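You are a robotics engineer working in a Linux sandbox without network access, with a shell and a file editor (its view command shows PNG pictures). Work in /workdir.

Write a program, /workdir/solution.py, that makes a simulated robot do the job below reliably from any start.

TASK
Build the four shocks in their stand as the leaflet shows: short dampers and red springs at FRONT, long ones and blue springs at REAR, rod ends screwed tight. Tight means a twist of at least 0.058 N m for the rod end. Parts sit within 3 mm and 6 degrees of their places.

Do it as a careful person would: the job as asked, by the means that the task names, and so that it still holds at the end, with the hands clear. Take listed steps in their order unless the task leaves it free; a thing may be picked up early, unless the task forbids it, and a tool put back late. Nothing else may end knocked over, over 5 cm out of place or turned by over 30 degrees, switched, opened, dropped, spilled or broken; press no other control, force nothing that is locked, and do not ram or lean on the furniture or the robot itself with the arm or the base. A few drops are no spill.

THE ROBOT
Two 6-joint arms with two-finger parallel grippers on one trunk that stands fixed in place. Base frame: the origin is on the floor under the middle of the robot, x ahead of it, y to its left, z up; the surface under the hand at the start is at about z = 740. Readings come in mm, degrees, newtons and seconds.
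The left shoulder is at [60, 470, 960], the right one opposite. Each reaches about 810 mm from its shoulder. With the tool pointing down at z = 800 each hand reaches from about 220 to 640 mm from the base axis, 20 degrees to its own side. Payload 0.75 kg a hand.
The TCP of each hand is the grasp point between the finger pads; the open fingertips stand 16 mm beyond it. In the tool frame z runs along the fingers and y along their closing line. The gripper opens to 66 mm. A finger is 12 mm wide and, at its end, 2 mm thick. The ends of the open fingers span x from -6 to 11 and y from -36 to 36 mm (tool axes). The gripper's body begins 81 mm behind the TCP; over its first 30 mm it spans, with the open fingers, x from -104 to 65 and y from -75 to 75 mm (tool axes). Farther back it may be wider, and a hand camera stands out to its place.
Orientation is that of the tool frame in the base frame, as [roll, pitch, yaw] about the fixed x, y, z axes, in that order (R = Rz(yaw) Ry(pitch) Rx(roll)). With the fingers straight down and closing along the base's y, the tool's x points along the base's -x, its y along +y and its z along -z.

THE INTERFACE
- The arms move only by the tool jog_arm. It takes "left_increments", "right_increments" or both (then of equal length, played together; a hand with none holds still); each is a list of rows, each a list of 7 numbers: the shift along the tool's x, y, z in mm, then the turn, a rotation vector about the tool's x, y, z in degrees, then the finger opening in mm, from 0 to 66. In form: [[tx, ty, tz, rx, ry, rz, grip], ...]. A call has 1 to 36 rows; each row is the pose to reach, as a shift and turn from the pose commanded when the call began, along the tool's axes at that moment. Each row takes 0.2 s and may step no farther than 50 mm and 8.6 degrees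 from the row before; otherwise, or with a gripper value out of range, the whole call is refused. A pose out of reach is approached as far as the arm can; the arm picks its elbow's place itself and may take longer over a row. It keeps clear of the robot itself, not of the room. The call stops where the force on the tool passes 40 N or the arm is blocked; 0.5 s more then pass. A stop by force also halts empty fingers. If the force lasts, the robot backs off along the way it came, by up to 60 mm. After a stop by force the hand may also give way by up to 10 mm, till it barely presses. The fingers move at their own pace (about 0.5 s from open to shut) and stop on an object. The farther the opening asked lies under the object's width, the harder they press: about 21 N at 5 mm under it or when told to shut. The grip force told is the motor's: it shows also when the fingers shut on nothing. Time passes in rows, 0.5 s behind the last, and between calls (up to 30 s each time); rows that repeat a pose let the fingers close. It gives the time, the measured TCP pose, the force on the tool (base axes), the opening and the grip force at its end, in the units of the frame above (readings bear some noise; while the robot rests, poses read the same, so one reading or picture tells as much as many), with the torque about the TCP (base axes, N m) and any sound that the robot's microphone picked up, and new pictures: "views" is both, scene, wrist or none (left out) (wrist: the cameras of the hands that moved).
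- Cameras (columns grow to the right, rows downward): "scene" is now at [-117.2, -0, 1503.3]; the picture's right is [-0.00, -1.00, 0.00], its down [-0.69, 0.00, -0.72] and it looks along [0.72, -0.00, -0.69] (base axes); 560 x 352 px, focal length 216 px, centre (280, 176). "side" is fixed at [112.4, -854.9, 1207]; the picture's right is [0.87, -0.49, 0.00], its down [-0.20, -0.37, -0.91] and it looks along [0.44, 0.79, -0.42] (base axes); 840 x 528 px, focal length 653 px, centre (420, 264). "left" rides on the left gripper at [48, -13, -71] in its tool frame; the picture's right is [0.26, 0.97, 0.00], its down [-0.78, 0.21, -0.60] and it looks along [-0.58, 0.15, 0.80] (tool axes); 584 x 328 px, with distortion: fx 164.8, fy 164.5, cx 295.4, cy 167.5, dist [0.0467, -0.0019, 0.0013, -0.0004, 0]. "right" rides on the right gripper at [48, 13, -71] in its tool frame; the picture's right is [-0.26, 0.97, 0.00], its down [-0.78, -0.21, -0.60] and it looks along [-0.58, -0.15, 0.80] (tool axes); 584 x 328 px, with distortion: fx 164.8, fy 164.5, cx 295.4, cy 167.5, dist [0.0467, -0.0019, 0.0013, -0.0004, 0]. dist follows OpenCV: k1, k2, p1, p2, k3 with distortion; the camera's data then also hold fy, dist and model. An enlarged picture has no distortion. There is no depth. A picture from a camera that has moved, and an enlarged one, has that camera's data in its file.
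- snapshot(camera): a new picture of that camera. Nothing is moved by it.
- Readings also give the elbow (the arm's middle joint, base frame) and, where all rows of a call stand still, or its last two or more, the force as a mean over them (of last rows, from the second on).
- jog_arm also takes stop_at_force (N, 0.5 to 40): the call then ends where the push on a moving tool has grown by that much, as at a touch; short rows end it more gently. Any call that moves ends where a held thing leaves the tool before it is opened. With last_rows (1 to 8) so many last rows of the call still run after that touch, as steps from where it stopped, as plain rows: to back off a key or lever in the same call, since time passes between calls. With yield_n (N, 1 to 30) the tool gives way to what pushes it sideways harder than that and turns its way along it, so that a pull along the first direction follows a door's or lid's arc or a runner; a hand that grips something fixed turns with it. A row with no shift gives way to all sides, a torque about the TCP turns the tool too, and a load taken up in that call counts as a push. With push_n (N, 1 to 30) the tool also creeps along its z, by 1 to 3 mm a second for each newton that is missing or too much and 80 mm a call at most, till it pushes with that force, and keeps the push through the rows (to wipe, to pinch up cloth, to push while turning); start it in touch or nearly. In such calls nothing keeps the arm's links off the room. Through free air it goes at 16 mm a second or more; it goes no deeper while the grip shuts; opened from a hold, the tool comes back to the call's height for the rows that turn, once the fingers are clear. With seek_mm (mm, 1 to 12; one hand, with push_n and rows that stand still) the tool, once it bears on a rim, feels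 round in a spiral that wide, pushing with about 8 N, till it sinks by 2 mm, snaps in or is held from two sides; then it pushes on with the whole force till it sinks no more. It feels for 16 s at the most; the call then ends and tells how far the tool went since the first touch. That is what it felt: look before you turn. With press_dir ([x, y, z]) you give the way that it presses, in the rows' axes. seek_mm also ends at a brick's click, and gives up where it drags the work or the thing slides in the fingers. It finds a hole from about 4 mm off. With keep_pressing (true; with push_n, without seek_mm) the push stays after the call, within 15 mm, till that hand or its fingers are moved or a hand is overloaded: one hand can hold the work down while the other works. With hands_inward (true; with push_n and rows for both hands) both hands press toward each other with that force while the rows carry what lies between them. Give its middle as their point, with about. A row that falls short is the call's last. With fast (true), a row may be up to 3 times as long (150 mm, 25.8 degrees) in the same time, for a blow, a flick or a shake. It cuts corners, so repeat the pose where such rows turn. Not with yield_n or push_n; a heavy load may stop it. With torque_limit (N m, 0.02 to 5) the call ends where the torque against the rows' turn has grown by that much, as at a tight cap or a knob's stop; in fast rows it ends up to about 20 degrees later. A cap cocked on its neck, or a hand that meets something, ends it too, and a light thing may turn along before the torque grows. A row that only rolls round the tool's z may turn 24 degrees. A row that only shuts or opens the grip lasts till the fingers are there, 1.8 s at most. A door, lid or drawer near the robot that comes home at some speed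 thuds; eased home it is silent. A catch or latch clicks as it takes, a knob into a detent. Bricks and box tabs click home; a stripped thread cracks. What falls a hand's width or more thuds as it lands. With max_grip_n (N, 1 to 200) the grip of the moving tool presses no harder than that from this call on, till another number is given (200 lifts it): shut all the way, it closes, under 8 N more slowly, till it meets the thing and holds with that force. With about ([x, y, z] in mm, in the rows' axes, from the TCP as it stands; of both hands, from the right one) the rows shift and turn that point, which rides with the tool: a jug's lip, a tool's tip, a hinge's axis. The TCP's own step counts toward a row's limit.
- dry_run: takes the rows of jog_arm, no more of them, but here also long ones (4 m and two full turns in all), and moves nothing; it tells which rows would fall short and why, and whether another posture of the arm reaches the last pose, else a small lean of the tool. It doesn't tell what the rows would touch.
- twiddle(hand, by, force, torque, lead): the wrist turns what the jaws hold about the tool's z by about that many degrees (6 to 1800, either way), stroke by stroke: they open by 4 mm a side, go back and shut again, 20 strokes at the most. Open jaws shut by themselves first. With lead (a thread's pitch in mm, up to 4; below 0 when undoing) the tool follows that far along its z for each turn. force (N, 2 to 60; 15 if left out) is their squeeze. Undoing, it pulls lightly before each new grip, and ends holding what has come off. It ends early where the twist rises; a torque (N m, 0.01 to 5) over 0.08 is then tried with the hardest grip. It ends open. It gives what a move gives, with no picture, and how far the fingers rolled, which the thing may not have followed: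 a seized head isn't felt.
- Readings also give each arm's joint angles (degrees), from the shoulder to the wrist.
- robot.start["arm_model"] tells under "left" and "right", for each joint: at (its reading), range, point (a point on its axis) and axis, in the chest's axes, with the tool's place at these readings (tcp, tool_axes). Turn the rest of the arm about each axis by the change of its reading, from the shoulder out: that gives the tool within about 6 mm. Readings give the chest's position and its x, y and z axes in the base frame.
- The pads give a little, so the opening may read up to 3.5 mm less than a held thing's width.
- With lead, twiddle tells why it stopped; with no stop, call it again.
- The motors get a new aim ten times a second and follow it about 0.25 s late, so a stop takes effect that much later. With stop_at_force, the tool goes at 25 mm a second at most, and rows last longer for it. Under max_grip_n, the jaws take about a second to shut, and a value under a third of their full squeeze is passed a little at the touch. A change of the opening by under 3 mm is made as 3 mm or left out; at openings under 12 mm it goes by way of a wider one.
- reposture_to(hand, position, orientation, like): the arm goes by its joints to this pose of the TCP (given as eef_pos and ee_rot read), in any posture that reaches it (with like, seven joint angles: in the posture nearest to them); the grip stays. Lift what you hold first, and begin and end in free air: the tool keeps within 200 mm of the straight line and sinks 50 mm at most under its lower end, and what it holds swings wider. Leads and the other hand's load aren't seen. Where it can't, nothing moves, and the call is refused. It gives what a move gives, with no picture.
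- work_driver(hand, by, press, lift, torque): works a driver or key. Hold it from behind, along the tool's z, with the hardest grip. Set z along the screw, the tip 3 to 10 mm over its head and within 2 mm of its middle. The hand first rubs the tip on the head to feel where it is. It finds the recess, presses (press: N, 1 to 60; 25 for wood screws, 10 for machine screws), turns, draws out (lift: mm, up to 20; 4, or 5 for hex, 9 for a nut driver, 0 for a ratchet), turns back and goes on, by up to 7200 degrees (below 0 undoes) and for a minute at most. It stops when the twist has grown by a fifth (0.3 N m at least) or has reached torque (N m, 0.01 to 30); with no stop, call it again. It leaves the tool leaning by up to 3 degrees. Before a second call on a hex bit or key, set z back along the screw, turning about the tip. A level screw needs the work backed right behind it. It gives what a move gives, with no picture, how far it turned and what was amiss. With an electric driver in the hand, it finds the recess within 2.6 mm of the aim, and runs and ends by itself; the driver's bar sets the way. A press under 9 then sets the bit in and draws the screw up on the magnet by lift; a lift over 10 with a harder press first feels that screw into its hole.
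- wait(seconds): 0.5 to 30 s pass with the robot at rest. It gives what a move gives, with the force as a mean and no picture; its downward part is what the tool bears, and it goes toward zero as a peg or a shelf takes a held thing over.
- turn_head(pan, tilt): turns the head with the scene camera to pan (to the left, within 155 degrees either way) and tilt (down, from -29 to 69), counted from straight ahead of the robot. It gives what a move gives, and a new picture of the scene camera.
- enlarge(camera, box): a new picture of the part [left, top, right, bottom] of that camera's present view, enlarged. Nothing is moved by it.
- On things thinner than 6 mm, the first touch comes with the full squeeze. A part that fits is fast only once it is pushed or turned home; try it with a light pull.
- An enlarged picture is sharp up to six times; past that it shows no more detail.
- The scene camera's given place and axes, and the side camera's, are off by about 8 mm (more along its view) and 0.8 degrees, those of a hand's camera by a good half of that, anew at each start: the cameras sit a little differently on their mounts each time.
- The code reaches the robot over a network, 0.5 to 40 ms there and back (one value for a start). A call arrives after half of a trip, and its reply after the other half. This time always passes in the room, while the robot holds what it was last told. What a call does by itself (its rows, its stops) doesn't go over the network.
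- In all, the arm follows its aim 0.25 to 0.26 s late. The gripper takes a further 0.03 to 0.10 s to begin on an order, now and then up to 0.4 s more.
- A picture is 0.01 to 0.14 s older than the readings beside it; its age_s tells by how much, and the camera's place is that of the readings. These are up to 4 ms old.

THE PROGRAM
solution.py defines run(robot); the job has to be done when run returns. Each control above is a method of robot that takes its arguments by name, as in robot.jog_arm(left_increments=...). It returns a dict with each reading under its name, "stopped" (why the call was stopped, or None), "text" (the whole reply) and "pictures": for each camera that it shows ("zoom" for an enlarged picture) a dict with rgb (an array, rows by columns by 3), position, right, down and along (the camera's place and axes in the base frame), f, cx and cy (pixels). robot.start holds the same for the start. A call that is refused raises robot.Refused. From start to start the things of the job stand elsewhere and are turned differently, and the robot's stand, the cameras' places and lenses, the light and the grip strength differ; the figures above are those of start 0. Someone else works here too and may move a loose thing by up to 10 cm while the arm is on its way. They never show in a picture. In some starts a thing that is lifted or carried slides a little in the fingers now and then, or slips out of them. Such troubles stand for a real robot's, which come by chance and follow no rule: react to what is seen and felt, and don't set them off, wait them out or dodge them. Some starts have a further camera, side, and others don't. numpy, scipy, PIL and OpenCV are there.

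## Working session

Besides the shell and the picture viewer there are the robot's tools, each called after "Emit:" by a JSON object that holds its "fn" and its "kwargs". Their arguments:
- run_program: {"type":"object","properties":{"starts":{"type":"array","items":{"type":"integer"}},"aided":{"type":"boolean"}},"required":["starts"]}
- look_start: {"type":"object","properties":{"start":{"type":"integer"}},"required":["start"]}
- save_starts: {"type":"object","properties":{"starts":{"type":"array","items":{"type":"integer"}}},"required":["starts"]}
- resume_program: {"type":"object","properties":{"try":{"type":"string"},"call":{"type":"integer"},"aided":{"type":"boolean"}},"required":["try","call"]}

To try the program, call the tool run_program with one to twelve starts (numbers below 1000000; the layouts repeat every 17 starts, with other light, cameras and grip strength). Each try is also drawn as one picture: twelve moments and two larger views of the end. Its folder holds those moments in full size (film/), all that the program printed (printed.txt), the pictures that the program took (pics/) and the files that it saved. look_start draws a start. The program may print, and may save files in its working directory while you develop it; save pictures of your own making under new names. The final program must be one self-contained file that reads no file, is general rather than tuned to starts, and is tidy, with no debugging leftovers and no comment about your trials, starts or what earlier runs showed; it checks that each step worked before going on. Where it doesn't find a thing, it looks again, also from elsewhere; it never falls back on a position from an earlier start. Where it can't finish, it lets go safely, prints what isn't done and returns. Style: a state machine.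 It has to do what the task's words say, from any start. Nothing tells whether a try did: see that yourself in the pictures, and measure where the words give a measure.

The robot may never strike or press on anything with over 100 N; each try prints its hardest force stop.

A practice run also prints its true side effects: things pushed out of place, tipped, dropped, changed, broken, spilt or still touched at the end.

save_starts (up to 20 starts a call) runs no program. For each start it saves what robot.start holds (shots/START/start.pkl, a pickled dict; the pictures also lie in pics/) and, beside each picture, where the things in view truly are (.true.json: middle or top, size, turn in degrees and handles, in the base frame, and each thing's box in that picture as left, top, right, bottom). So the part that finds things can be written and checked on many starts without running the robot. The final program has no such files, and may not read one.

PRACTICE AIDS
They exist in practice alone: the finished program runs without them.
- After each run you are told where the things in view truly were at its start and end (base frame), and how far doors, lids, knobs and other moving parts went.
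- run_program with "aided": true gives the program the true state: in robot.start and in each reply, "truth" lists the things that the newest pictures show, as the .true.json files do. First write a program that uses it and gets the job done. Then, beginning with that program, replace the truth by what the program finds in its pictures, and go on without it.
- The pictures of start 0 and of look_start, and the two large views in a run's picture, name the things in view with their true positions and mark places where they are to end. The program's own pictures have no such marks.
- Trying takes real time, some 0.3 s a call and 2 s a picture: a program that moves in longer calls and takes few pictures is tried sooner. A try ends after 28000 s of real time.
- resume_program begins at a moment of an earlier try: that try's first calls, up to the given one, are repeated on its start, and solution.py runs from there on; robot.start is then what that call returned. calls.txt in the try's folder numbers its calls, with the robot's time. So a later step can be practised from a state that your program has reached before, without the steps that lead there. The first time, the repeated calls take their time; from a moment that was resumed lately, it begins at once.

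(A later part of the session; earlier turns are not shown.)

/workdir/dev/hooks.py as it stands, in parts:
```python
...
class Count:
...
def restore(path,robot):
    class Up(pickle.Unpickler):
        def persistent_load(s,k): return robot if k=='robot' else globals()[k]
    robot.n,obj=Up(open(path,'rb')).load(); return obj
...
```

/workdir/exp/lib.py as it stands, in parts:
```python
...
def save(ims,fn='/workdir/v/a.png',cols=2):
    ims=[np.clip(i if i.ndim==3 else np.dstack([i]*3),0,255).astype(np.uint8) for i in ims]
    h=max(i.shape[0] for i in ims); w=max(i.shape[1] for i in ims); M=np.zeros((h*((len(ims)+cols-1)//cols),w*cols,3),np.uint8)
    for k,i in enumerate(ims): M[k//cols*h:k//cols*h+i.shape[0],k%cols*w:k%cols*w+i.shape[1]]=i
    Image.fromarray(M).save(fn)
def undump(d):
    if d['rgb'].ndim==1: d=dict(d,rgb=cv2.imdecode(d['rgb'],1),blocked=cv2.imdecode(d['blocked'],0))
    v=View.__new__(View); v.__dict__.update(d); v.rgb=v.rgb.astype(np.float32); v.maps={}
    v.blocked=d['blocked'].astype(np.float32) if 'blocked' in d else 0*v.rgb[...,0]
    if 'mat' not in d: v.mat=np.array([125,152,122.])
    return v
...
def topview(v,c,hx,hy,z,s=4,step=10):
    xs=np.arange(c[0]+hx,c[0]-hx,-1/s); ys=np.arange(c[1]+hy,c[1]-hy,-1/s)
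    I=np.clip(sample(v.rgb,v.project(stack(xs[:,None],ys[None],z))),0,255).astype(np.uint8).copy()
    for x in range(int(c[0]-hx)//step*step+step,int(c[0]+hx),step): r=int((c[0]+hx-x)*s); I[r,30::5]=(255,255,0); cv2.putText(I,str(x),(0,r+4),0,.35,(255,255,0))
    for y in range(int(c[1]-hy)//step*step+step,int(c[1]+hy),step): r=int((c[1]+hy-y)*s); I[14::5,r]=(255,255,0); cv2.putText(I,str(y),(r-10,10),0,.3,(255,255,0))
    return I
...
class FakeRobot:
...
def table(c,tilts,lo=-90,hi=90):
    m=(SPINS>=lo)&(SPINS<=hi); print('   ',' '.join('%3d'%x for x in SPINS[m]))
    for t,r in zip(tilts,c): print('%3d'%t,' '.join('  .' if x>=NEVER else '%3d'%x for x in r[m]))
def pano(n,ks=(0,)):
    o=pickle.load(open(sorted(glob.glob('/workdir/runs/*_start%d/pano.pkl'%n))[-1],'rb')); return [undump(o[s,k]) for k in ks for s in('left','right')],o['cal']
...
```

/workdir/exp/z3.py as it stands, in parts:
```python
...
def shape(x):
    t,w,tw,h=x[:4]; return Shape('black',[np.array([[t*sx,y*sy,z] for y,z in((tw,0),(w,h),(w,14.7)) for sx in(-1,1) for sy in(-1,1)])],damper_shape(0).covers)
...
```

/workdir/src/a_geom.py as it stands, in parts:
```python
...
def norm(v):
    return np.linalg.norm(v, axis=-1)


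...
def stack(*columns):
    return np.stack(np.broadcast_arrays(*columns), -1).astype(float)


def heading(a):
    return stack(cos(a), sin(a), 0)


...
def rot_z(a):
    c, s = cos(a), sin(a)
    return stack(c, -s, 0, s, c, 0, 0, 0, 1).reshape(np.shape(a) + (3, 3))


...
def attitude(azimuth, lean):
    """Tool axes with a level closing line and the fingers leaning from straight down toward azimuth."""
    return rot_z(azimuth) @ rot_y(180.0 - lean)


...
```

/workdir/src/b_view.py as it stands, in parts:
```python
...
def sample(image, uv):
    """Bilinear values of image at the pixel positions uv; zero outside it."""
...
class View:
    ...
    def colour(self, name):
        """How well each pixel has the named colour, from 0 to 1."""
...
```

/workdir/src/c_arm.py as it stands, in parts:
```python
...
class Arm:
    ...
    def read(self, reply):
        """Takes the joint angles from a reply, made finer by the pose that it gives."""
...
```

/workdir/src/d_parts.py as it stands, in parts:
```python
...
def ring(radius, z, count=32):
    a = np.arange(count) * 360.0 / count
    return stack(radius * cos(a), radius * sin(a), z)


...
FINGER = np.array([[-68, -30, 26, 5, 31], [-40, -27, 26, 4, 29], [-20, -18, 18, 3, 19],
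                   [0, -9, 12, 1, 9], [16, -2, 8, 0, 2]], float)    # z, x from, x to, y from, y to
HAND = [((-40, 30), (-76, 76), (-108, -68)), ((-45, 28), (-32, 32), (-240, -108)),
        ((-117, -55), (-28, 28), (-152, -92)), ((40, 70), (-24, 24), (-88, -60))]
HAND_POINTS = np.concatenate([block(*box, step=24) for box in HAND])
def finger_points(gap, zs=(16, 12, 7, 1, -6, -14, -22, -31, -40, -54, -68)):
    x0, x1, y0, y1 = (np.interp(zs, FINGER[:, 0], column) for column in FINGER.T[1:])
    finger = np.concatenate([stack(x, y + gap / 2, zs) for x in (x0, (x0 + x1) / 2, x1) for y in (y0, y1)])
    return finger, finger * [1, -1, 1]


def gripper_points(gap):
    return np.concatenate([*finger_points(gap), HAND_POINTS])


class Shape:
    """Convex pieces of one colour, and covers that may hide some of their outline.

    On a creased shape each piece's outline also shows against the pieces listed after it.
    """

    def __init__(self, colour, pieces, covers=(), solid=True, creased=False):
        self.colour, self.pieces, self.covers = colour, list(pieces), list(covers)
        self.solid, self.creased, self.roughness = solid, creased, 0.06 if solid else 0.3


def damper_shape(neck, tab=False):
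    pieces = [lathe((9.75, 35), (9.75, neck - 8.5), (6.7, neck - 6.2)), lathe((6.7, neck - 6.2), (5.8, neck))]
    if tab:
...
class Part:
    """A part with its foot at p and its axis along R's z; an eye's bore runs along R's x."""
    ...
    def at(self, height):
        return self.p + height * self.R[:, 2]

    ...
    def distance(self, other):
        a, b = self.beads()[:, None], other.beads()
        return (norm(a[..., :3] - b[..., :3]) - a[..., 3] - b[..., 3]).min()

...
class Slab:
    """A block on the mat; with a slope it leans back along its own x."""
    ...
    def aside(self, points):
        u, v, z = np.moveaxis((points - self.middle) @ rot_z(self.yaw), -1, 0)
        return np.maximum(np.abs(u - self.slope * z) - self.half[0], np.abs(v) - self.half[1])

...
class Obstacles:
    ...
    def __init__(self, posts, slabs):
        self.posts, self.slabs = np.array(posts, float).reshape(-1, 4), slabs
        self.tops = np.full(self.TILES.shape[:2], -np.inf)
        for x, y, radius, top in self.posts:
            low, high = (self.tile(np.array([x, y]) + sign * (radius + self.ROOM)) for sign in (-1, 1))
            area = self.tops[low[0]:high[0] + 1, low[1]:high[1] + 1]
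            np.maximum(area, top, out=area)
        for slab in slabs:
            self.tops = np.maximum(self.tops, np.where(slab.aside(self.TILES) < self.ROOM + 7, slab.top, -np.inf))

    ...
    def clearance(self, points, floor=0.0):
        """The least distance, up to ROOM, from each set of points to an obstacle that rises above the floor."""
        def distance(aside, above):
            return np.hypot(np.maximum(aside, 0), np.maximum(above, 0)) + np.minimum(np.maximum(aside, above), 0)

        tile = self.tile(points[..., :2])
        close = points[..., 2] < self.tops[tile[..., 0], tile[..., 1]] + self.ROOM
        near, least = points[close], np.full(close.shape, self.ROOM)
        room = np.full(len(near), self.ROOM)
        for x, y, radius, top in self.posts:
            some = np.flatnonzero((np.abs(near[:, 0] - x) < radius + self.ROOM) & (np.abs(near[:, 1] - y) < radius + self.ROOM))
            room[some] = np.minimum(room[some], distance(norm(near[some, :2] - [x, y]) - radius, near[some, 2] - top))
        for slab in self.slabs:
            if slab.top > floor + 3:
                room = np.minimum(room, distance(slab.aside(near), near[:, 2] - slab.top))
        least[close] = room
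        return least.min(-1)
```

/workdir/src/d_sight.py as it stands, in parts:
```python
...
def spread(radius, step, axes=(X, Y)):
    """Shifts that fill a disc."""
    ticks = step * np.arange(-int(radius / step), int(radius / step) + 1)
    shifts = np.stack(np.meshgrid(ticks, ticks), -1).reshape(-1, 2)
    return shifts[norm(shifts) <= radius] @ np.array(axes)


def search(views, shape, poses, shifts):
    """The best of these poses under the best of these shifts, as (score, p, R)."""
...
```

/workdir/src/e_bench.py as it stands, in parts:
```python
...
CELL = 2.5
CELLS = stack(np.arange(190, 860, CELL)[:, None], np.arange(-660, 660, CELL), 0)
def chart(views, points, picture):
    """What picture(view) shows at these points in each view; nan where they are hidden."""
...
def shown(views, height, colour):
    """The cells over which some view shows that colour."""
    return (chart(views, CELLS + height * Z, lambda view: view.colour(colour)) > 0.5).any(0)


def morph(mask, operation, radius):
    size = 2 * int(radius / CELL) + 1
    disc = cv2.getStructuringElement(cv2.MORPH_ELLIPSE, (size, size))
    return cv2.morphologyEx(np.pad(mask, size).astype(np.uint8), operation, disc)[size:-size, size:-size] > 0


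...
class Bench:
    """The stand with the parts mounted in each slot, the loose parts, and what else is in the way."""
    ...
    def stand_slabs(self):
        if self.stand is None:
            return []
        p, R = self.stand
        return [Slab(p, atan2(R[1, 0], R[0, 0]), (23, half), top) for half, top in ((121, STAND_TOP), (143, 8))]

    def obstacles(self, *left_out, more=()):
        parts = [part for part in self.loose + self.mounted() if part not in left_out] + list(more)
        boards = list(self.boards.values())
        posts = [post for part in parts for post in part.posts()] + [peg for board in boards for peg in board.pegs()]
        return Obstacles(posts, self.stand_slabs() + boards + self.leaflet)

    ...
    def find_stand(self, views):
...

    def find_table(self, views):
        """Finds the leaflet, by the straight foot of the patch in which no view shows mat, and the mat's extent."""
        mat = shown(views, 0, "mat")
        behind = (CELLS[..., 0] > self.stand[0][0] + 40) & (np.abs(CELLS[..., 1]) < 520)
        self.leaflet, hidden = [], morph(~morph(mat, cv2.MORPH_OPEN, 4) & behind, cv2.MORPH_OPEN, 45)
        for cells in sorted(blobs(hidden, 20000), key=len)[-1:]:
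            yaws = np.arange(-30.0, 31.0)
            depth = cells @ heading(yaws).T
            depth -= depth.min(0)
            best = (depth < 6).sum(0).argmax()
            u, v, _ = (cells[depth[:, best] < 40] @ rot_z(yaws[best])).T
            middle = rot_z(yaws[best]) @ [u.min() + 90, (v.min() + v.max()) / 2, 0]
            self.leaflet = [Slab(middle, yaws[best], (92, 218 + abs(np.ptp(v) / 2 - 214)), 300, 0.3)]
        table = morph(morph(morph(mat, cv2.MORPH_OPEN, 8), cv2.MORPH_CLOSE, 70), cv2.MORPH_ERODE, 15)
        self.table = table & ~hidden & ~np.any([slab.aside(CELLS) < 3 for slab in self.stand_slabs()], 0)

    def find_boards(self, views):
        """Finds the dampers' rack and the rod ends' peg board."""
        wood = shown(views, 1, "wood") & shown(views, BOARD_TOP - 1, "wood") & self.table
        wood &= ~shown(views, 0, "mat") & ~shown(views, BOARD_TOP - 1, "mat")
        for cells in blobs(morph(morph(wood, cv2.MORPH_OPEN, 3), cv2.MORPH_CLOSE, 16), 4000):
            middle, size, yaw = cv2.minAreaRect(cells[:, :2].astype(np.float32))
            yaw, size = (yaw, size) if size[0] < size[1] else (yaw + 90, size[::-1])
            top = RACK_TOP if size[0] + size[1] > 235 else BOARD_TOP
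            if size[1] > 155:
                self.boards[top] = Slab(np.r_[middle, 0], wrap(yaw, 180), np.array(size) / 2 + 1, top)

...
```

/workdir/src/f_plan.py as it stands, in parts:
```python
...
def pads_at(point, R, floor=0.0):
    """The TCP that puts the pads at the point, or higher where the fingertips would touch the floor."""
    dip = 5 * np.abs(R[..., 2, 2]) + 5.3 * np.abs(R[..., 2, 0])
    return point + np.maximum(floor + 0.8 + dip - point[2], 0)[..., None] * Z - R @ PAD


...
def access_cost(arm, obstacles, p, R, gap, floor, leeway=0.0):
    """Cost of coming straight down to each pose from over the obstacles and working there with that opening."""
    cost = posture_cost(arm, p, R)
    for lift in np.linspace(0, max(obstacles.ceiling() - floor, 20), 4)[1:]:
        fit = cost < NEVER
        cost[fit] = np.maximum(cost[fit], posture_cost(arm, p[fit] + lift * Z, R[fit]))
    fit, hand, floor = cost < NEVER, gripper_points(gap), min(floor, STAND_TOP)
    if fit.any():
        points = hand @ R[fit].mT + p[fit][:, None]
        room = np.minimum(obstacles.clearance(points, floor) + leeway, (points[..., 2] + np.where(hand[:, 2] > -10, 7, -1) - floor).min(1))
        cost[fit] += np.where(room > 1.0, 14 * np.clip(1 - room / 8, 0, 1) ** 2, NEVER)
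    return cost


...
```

View /workdir/v/a.png

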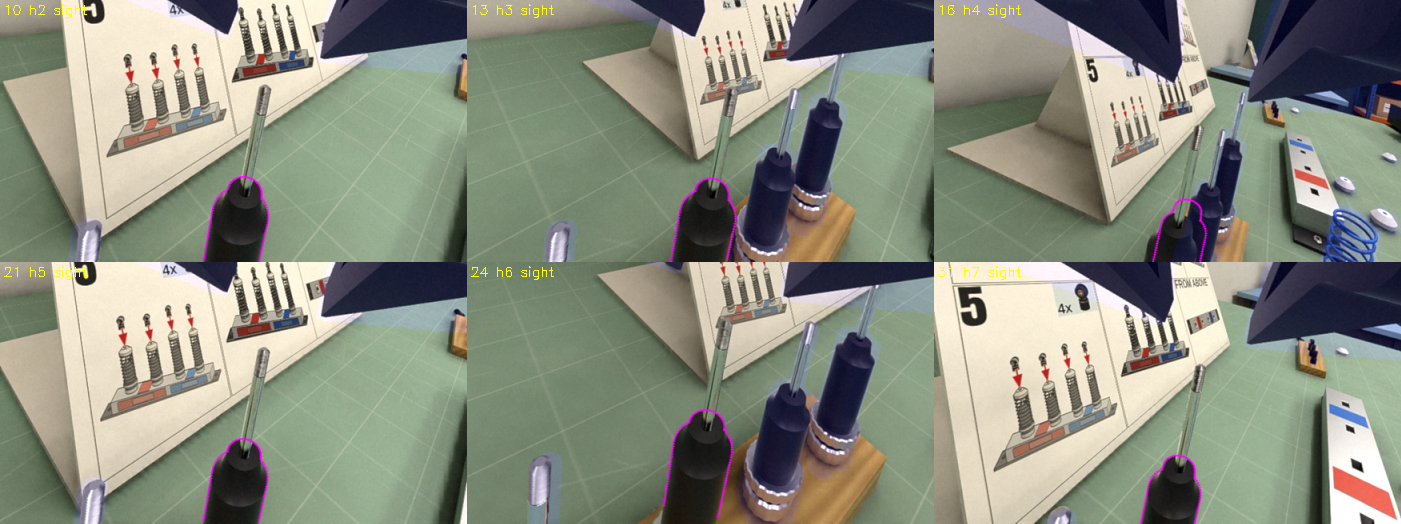

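```bash
cd /workdir && python3 - <<'E'
import re
s=open('src/d_parts.py').read()
s=s.replace('''def gripper_points(gap):
    return np.concatenate([*finger_points(gap), HAND_POINTS])
''','''def gripper_points(gap):
    return np.concatenate([*finger_points(gap), HAND_POINTS])


def beyond(*excess):
    """Signed distance from a box, given how far a point lies outside it along each axis."""
    excess = stack(*excess)
    return norm(np.maximum(excess, 0)) + np.minimum(excess.max(-1), 0)


def gripper_distance(points, gap):
    """How far these points, given in the tool's frame, are from the hand."""
    x, y, z = points[..., 0], np.abs(points[..., 1]), points[..., 2]
    x0, x1, y0, y1 = (np.interp(z, FINGER[:, 0], column) for column in FINGER.T[1:])
    boxes = [((x0, x1), (y0 + gap / 2, y1 + gap / 2), FINGER[[0, -1], 0])] + HAND
    return np.min([beyond(*(np.maximum(low - v, v - high) for v, (low, high) in zip((x, y, z), box))) for box in boxes], 0)
''')
s=s.replace('''        def distance(aside, above):
            return np.hypot(np.maximum(aside, 0), np.maximum(above, 0)) + np.minimum(np.maximum(aside, above), 0)

''','')
s=s.replace("distance(norm(near[some, :2] - [x, y]) - radius, near[some, 2] - top)","beyond(norm(near[some, :2] - [x, y]) - radius, near[some, 2] - top)")
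s=s.replace("distance(slab.aside(near), near[:, 2] - slab.top)","beyond(slab.aside(near), near[:, 2] - slab.top)")
s=s.replace('''        for x, y, radius, top in self.posts:
            low, high''','''        self.balls = [np.zeros((0, 4))]
        for x, y, radius, top in self.posts:
            self.balls += [stack(x, y, np.arange(top - radius, max(top - 48, 0), -6.0), radius),
                           np.c_[ring(radius, top, int(radius / 1.5)) + [x, y, 0], np.zeros(int(radius / 1.5))]]
            low, high''')
s=s.replace('''        for slab in slabs:
            self.tops =''','''        self.balls = np.concatenate(self.balls)
        for slab in slabs:
            self.tops =''')
s+='''
    def room(self, p, R, gap, floor=0.0):
        """The clearance of the hand at each pose; thin posts are also checked against its solid shape."""
        balls = self.balls[norm(self.balls[:, :2] - p[:, :2].mean(0)) < 220 + norm(np.ptp(p, axis=0))]
        local = (balls[:, :3] - p[:, None]) @ R
        close = (np.abs(local[..., 1]) < 95) & (np.abs(local[..., 0] + 24) < 115) & (local[..., 2] < 35)
        least = np.full(close.shape, self.ROOM)
        least[close] = gripper_distance(local[close], gap) - np.broadcast_to(balls[:, 3], close.shape)[close]
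        return np.minimum(least.min(-1, initial=self.ROOM), self.clearance(gripper_points(gap) @ R.mT + p[:, None], floor))
'''
open('src/d_parts.py','w').write(s)
s=open('src/f_plan.py').read()
s=s.replace('''        points = hand @ R[fit].mT + p[fit][:, None]
        room = np.minimum(obstacles.clearance(points, floor) + leeway, (points[..., 2] + np.where(hand[:, 2] > -10, 7, -1) - floor).min(1))
''','''        heights = R[fit][:, 2] @ hand.T + p[fit][:, 2:] + np.where(hand[:, 2] > -10, 7, -1) - floor
        room = np.minimum(obstacles.room(p[fit], R[fit], gap, floor) + leeway, heights.min(1))
''')
open('src/f_plan.py','w').write(s)
E
cat exp/pl1.py; cat > /tmp/t.py <<'E'
exec(open('/workdir/exp/lib.py').read())
def load(run,h):
    r=Count(FakeRobot()); DEV['robot']=r; j=restore('/workdir/runs/%s/ck%d.pkl'%(run,h),r); DEV['job']=j; return j
for run,h,xy,az,le in [('034_start0',2,(595,143),-60,45),('034_start0',3,(596,239),-60,45),('034_start0',6,(599,237),-54,40),('034_start0',7,(595,142),-75,50),('034_start1',2,(593,244),-55,25),('034_start1',4,(597,340),-62,35),('034_start9',4,(570,259),-61,25),('034_start9',5,(583,354),-91,40),('034_start9',6,(577,306),-53,25),('034_start3',7,(605,200),-38,40)]:
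    j=load(run,h); part=min(j.bench.loose,key=lambda p:norm(p.p[:2]-xy)); R=attitude(az,le); p=pads_at(part.at(part.waist),R); ob=j.bench.obstacles(part)
    print(run,h,az,le,'old %.1f new %.1f'%(ob.clearance(gripper_points(30)@R.T+p),ob.room(p[None],R[None],30)[0]))
E
python3 /tmp/t.py; grep "parts" runs/034_start3/notes.txt | head -1; python3 -c "
import json
for t in json.load(open('/workdir/shots/3/pics/000_scene.true.json'))['things']:
    if 'cup' in t['name']: print(t['name'],t['centre'],t['tilt'])"
```

```text
exec(open('/workdir/exp/lib.py').read())
import time
def desc(h):
    tool=h.part.R@h.grasp; t2=h.goal.R@h.grasp
    f=lambda R:'%d/%d'%(round(atan2(-R[0,1],R[1,1])),round(atan2(R[2,0]*-1,-R[2,2])))
    return '%s%s(%d,%d)%s %s>%s%s c%.0f'%({'damper':'d','spring':'s','cup':'c','rod end':'e'}[h.part.kind].upper() if h.part.long else {'damper':'d','spring':'s','cup':'c','rod end':'e'}[h.part.kind],'' if h.part.upright() else '_',*h.part.p[:2],h.arm.side[0].upper()+'P'*h.pinch,f(tool),f(t2),'#%d'%h.slot if h.slot is not None else '(%d,%d)'%tuple(h.goal.at(h.goal.waist)[:2]),h.cost)
for n in map(int,sys.argv[1:]):
    B,cal=pickle.load(open('/tmp/bench%d.pkl'%n,'rb')); r=FakeRobot(n); arms=[Arm(r,'right'),Arm(r,'left')]
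    for A,c in zip(arms,cal): A.calibration=c
    t=time.time(); out=[]
    for k in range(45):
        left=[len(s) for s in B.shocks]
        if min(left)==4: break
        kind=KINDS[min(left)]; h=Planner(arms,B,[]).next_hop(kind)
        if h is None: out.append('STUCK %s'%[(str(p),p.p.round()) for p in B.loose if p.kind==kind]); break
        out.append(desc(h)); P=h.part; P.p,P.R=h.goal.p,h.goal.R
        if h.slot is not None and h.slot in B.wanting(P): B.loose.remove(P); B.shocks[h.slot].append(P)
    print(n,len(out),'%.0fs'%(time.time()-t),' | '.join(o for o in out if os.environ.get('ALL') or not o[-2]=='c'))
034_start0 2 -60 45 old 4.2 new -10.7
034_start0 3 -60 45 old 3.4 new -6.5
034_start0 6 -54 40 old 5.4 new -9.5
034_start0 7 -75 50 old 1.7 new 1.7
034_start1 2 -55 25 old 8.6 new -7.6
034_start1 4 -62 35 old 3.8 new -7.3
034_start9 4 -61 25 old 8.6 new -7.6
034_start9 5 -91 40 old 11.3 new 10.8
034_start9 6 -53 25 old 12.0 new 10.2
034_start3 7 -38 40 old 2.6 new -7.4
  parts d(604,247,60) D(603,199,68) d(606,343,60) D(605,295,68) c(389,-128,6) c(495,50,6) S(425,101,37) c(517,-365,6) S(468,249,37) e_(631,-299,18) e(572,-175,26) e_(625,-433,5) s(503,310,28) s(645,128,29) e_(597,-199,18)
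spring cup [712.0, -239.0, 747.0] 0
spring cup [496.0, 50.0, 747.0] 0
spring cup [389.0, -129.0, 747.0] 0
spring cup [518.0, -366.0, 747.0] 0
```

```bash
cd /workdir && cat >> exp/lib.py <<'E'
def load(run,h):
    r=Count(FakeRobot()); DEV['robot']=r; j=restore(glob.glob('/workdir/runs/%s*/ck%d.pkl'%(run,h))[0],r); DEV['job']=j; return j
def pics(run,name):
    P=pickle.load(open(glob.glob('/workdir/runs/%s*/log.pkl'%run)[0],'rb'))[0]
    return [(undump(v[0]),*v[2]) for k,v in P.items() if name.replace('_',' ') in k+' ']
E
cat > /tmp/t.py <<'E'
exec(open('/workdir/exp/lib.py').read())
j=load('034_start3',1); B=j.bench; V=[v for v,*_ in pics('034_start3','h0_pano')]
c=np.array([712,-239,0.]); i=np.unravel_index(norm(CELLS-c).argmin(),CELLS.shape[:2]); print(B.table[i],[(s.middle,s.yaw,s.half) for s in B.leaflet],[s.aside(c) for s in B.leaflet])
P=Part('cup',p=c); print([round(search([v],P.shape,[(P.p,P.R)],spread(4,1))[0],2) for v in V])
ims=[topview(v,c,60,60,7,2.5,20) for v in V]; save(ims+[cv2.resize(B.table[::-1,::-1].astype(np.uint8)*255,(300,152))],cols=4)
E
python3 /tmp/t.py; ALL= python3 exp/pl1.py 0 3 | cut -c1-900
```

```text
True [(array([789.32,  30.47,   0.  ]), np.float64(-5.0), (92, np.float64(298.914755718498)))] [np.float64(-23.73493700129444)]
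[np.float64(0.0), np.float64(0.93), np.float64(0.0), np.float64(0.93), np.float64(0.96), np.float64(0.92)]
0 20 30s c(553,-74)R 0/20>60/20(355,70) c20 | D(596,239)L -75/50>-75/50#2 c13 | D(595,143)L -7/30>-7/30#0 c31 | d(596,286)L -7/65>-7/65#1 c14 | S(509,155)L -30/5>-52/5(290,140) c12 | e_(585,-486)R 122/-40>-75/55(290,-140) c27
3 25 43s s(645,128)L -173/-50>-180/-50(355,-70) c15 | e_(585,-196)RP 165/-15>60/-15(287,-145) c81 | D(603,199)L -16/70>-15/70#2 c16 | D(605,295)L -76/45>-75/45#1 c48 | d(606,343)L -16/35>-15/35#1 c10 | e_(629,-421)R -112/-40>-60/55(355,-140) c21 | e_(296,-129)R 60/0>30/0(290,0) c37 | e_(305,9)L -150/-40>45/55(355,140) c24 | e_(641,-291)RP 38/10>53/10(351,-144) c79 | e_(362,-129)R 54/10>60/10(290,70) c37 | e_(299,85)L -120/-40>-30/55(290,-140) c25
```

View /workdir/v/a.png

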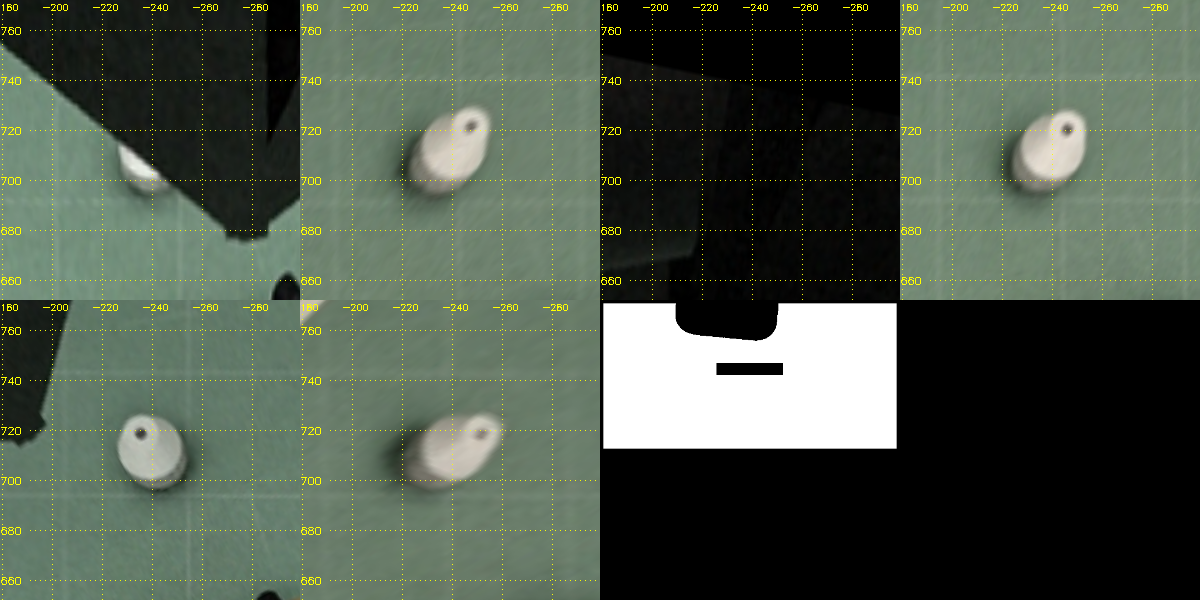

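```bash
cd /workdir && cat > /tmp/t.py <<'E'
exec(open('/workdir/exp/lib.py').read())
ims=[]
for run in ['034_start0','034_start1','034_start3','034_start9']:
    j=load(run,1); B=j.bench; V=[v for v,*_ in pics(run,'h0_pano')][:2]
    print([(s.middle,s.yaw,s.half) for s in B.leaflet]); L=B.leaflet[0]
    mat=shown(V,0,'mat'); I=np.nan_to_num(np.nanmean(np.array([np.stack([chart([v],CELLS,lambda v:np.ascontiguousarray(v.rgb[...,c]))[0] for c in range(3)],-1) for v in V]),0))
    I[np.abs(L.aside(CELLS))<1.5]=(255,0,255); I[...,2]+=90*~mat; ims.append(cv2.resize(I[::-1,::-1][:150],None,fx=1.3,fy=1.3))
save(ims,cols=2)
E
python3 /tmp/t.py 2>&1 | grep -v Warn
```

```text
  mat=shown(V,0,'mat'); I=np.nan_to_num(np.nanmean(np.array([np.stack([chart([v],CELLS,lambda v:np.ascontiguousarray(v.rgb[...,c]))[0] for c in range(3)],-1) for v in V]),0))
[(array([ 784.65, -103.58,    0.  ]), np.float64(3.0), (92, np.float64(282.99591708813136)))]
[(array([770.  ,  11.25,   0.  ]), np.float64(0.0), (92, np.float64(275.75)))]
[(array([789.32,  30.47,   0.  ]), np.float64(-5.0), (92, np.float64(298.914755718498)))]
[(array([835.44,  -0.56,   0.  ]), np.float64(9.0), (92, np.float64(273.5672920747037)))]
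```

View /workdir/v/a.png

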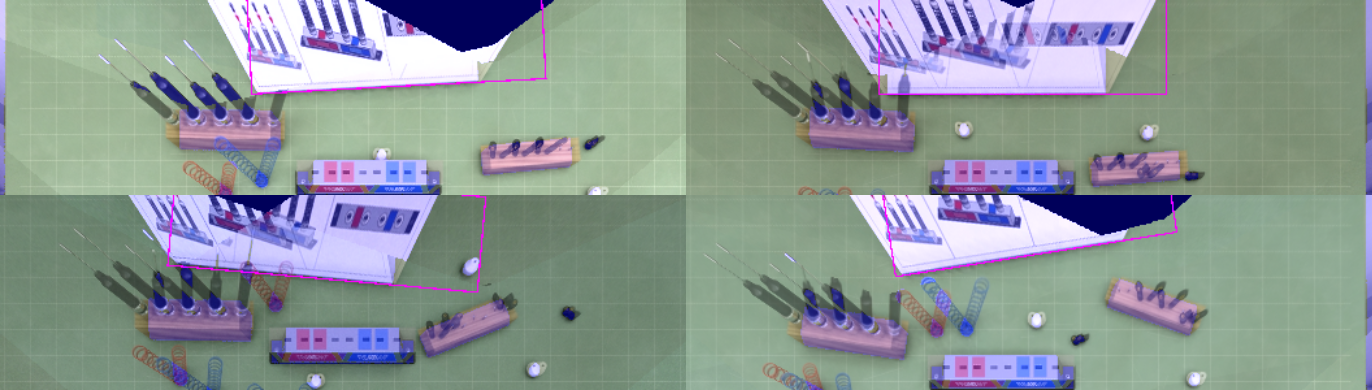

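```bash
cd /workdir && cat > /tmp/t.py <<'E'
exec(open('/workdir/exp/lib.py').read())
ims=[]
sets=[[v for v,*_ in pics(run,'h0_pano')][:2] for run in ['034_start0','034_start1','034_start3','034_start9']]+[pano(n)[0] for n in (2,4,5,6,7,8)]
for V in sets:
    B=Bench(); B.find_stand(V); B.find_table(V)
    L=B.leaflet[0]; print(L.middle,L.yaw,L.half[1].round())
    I=np.nan_to_num(np.nanmean(np.array([np.stack([chart([v],CELLS,lambda v:np.ascontiguousarray(v.rgb[...,c]))[0] for c in range(3)],-1) for v in V]),0))
    I[~B.table]*=[1,.5,.5]; I[np.abs(L.aside(CELLS))<1.5]=(0,0,255);  ims.append(cv2.resize(I[::-1,::-1],None,fx=.75,fy=.75,interpolation=cv2.INTER_AREA))
save(ims,cols=4)
E
python3 /tmp/t.py 2>&1 | grep -v "Warn\|mat="
```

```text
  I=np.nan_to_num(np.nanmean(np.array([np.stack([chart([v],CELLS,lambda v:np.ascontiguousarray(v.rgb[...,c]))[0] for c in range(3)],-1) for v in V]),0))
[779.77 -36.08   0.  ] 3.0 226.0
[767.5  62.5   0. ] 0.0 222.0
[796.97 121.48   0.  ] -5.0 229.0
[827.08  44.3    0.  ] 9.0 236.0
[780.35 105.13   0.  ] 10.0 248.0
[757.42  56.98   0.  ] 5.0 237.0
[801.86 292.41   0.  ] -30.0 296.0
[775.17 115.01   0.  ] 14.0 233.0
[817.97  30.56   0.  ] -9.0 228.0
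[793.97  -4.46   0.  ] 6.0 228.0
```

View /workdir/v/a.png

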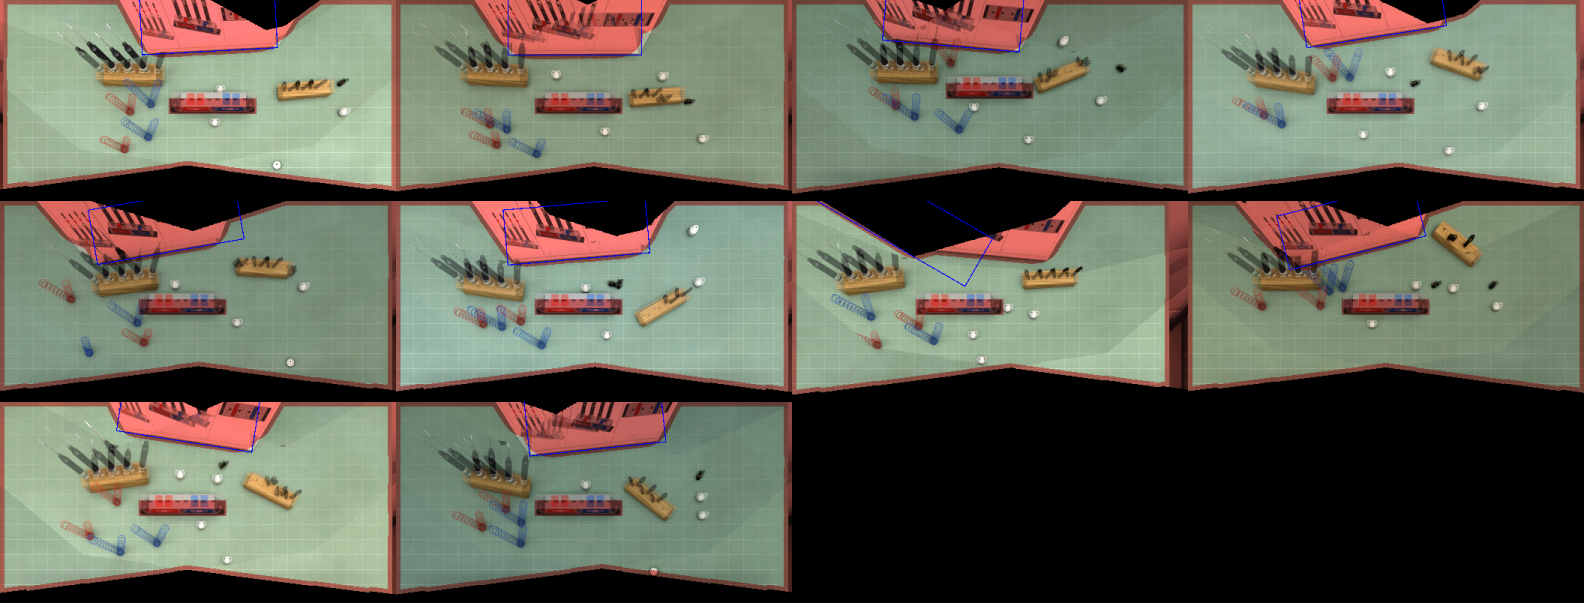

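```bash
cd /workdir && python3 - <<'E'
s=open('src/e_bench.py').read()
a=s.index('    def find_table'); b=s.index('    def find_boards')
s=s[:a]+'''    def find_table(self, views):
        """Finds the leaflet, by the long straight edge at which the mat ends, and the mat's free extent."""
        layers = chart(views, CELLS, lambda view: view.colour("mat"))
        share = ((np.nansum(layers, 0) + 0.03) / (np.isfinite(layers).sum(0) + 0.1)).astype(np.float32)
        found = []
        for yaw in np.arange(-25.0, 26.0):
            places = stack(np.arange(590, 850, CELL)[:, None], np.arange(-500, 500, CELL), 0) @ rot_z(yaw).T
            mat = sample(share, (places - CELLS[0, 0])[..., 1::-1] / CELL)
            score = ndimage.uniform_filter1d(mat[:-16] - mat[3:-13] - 0.2 * mat[16:], int(430 / CELL), axis=1)
            row, column = np.unravel_index(score.argmax(), score.shape)
            found.append((score.max(), Slab(places[row, column] + 94 * heading(yaw), yaw, (92, 222), 300, 0.3)))
        self.leaflet = [max(found, key=lambda item: item[0])[1]]
        table = morph(morph(morph((layers > 0.5).any(0), cv2.MORPH_OPEN, 8), cv2.MORPH_CLOSE, 70), cv2.MORPH_ERODE, 15)
        self.table = table & ~np.any([slab.aside(CELLS) < 3 for slab in self.stand_slabs() + self.leaflet], 0)

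'''+s[b:]
open('src/e_bench.py','w').write(s)
E
python3 /tmp/t.py 2>&1 | grep -v "Warn\|mat=\|I="
```

```text
Traceback (most recent call last):
  File "/tmp/t.py", line 6, in <module>
    L=B.leaflet[0]; print(L.middle,L.yaw,L.half[1].round())
                                         ^^^^^^^^^^^^^^^
AttributeError: 'int' object has no attribute 'round'
```

View /workdir/v/a.png

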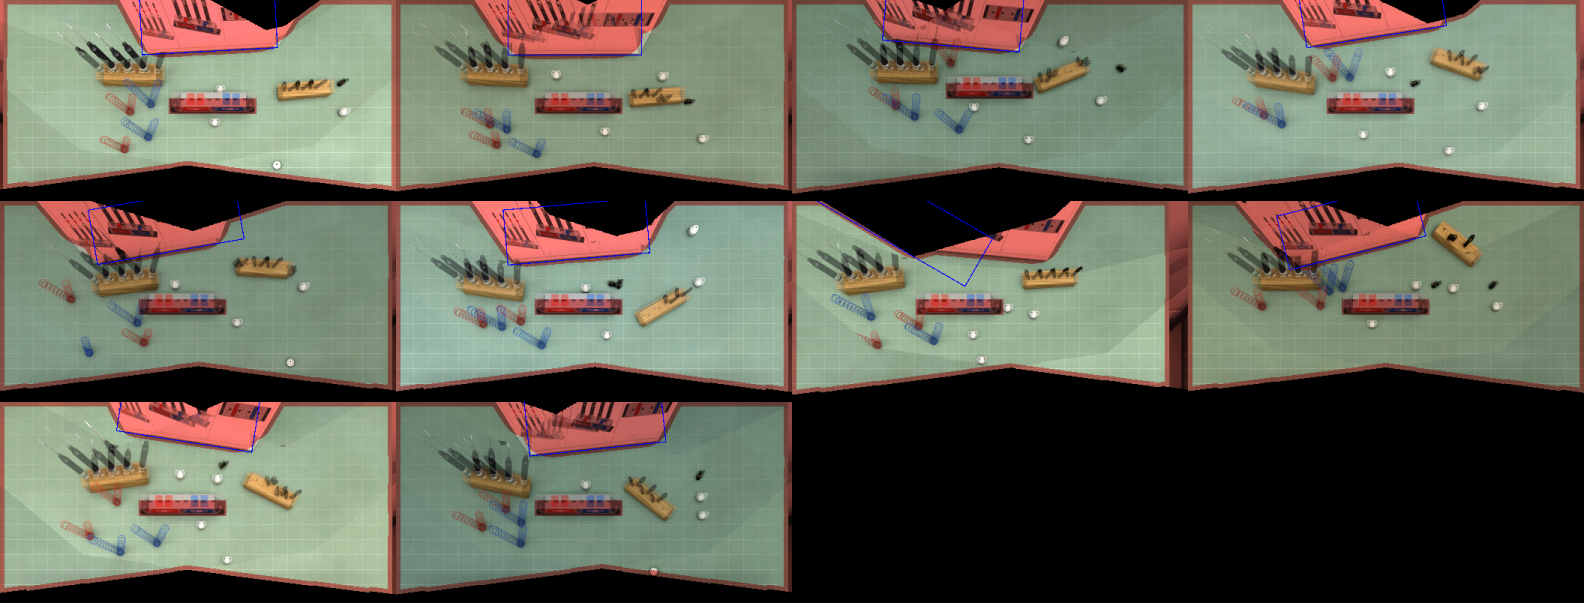

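```bash
cd /workdir && sed -i 's/,L.half\[1\].round()//; s/fx=.75,fy=.75/fx=.6,fy=.6/; s/cols=4/cols=5/' /tmp/t.py && python3 /tmp/t.py 2>&1 | grep -v "Warn\|mat=\|I=" | tr '\n' ' '
```

```text
[779.88 -44.24   0.  ] 3.0 [766.5  65.    0. ] 0.0 [796.05 103.51   0.  ] -5.0 [827.15  44.95   0.  ] 9.0 [771.51 153.81   0.  ] 10.0 [759.69  53.92   0.  ] 5.0 [766.98   0.66   0.  ] -5.0 [779.45 104.16   0.  ] 14.0 [817.18  19.91   0.  ] -9.0 [792.26  10.37   0.  ] 6.0 
```

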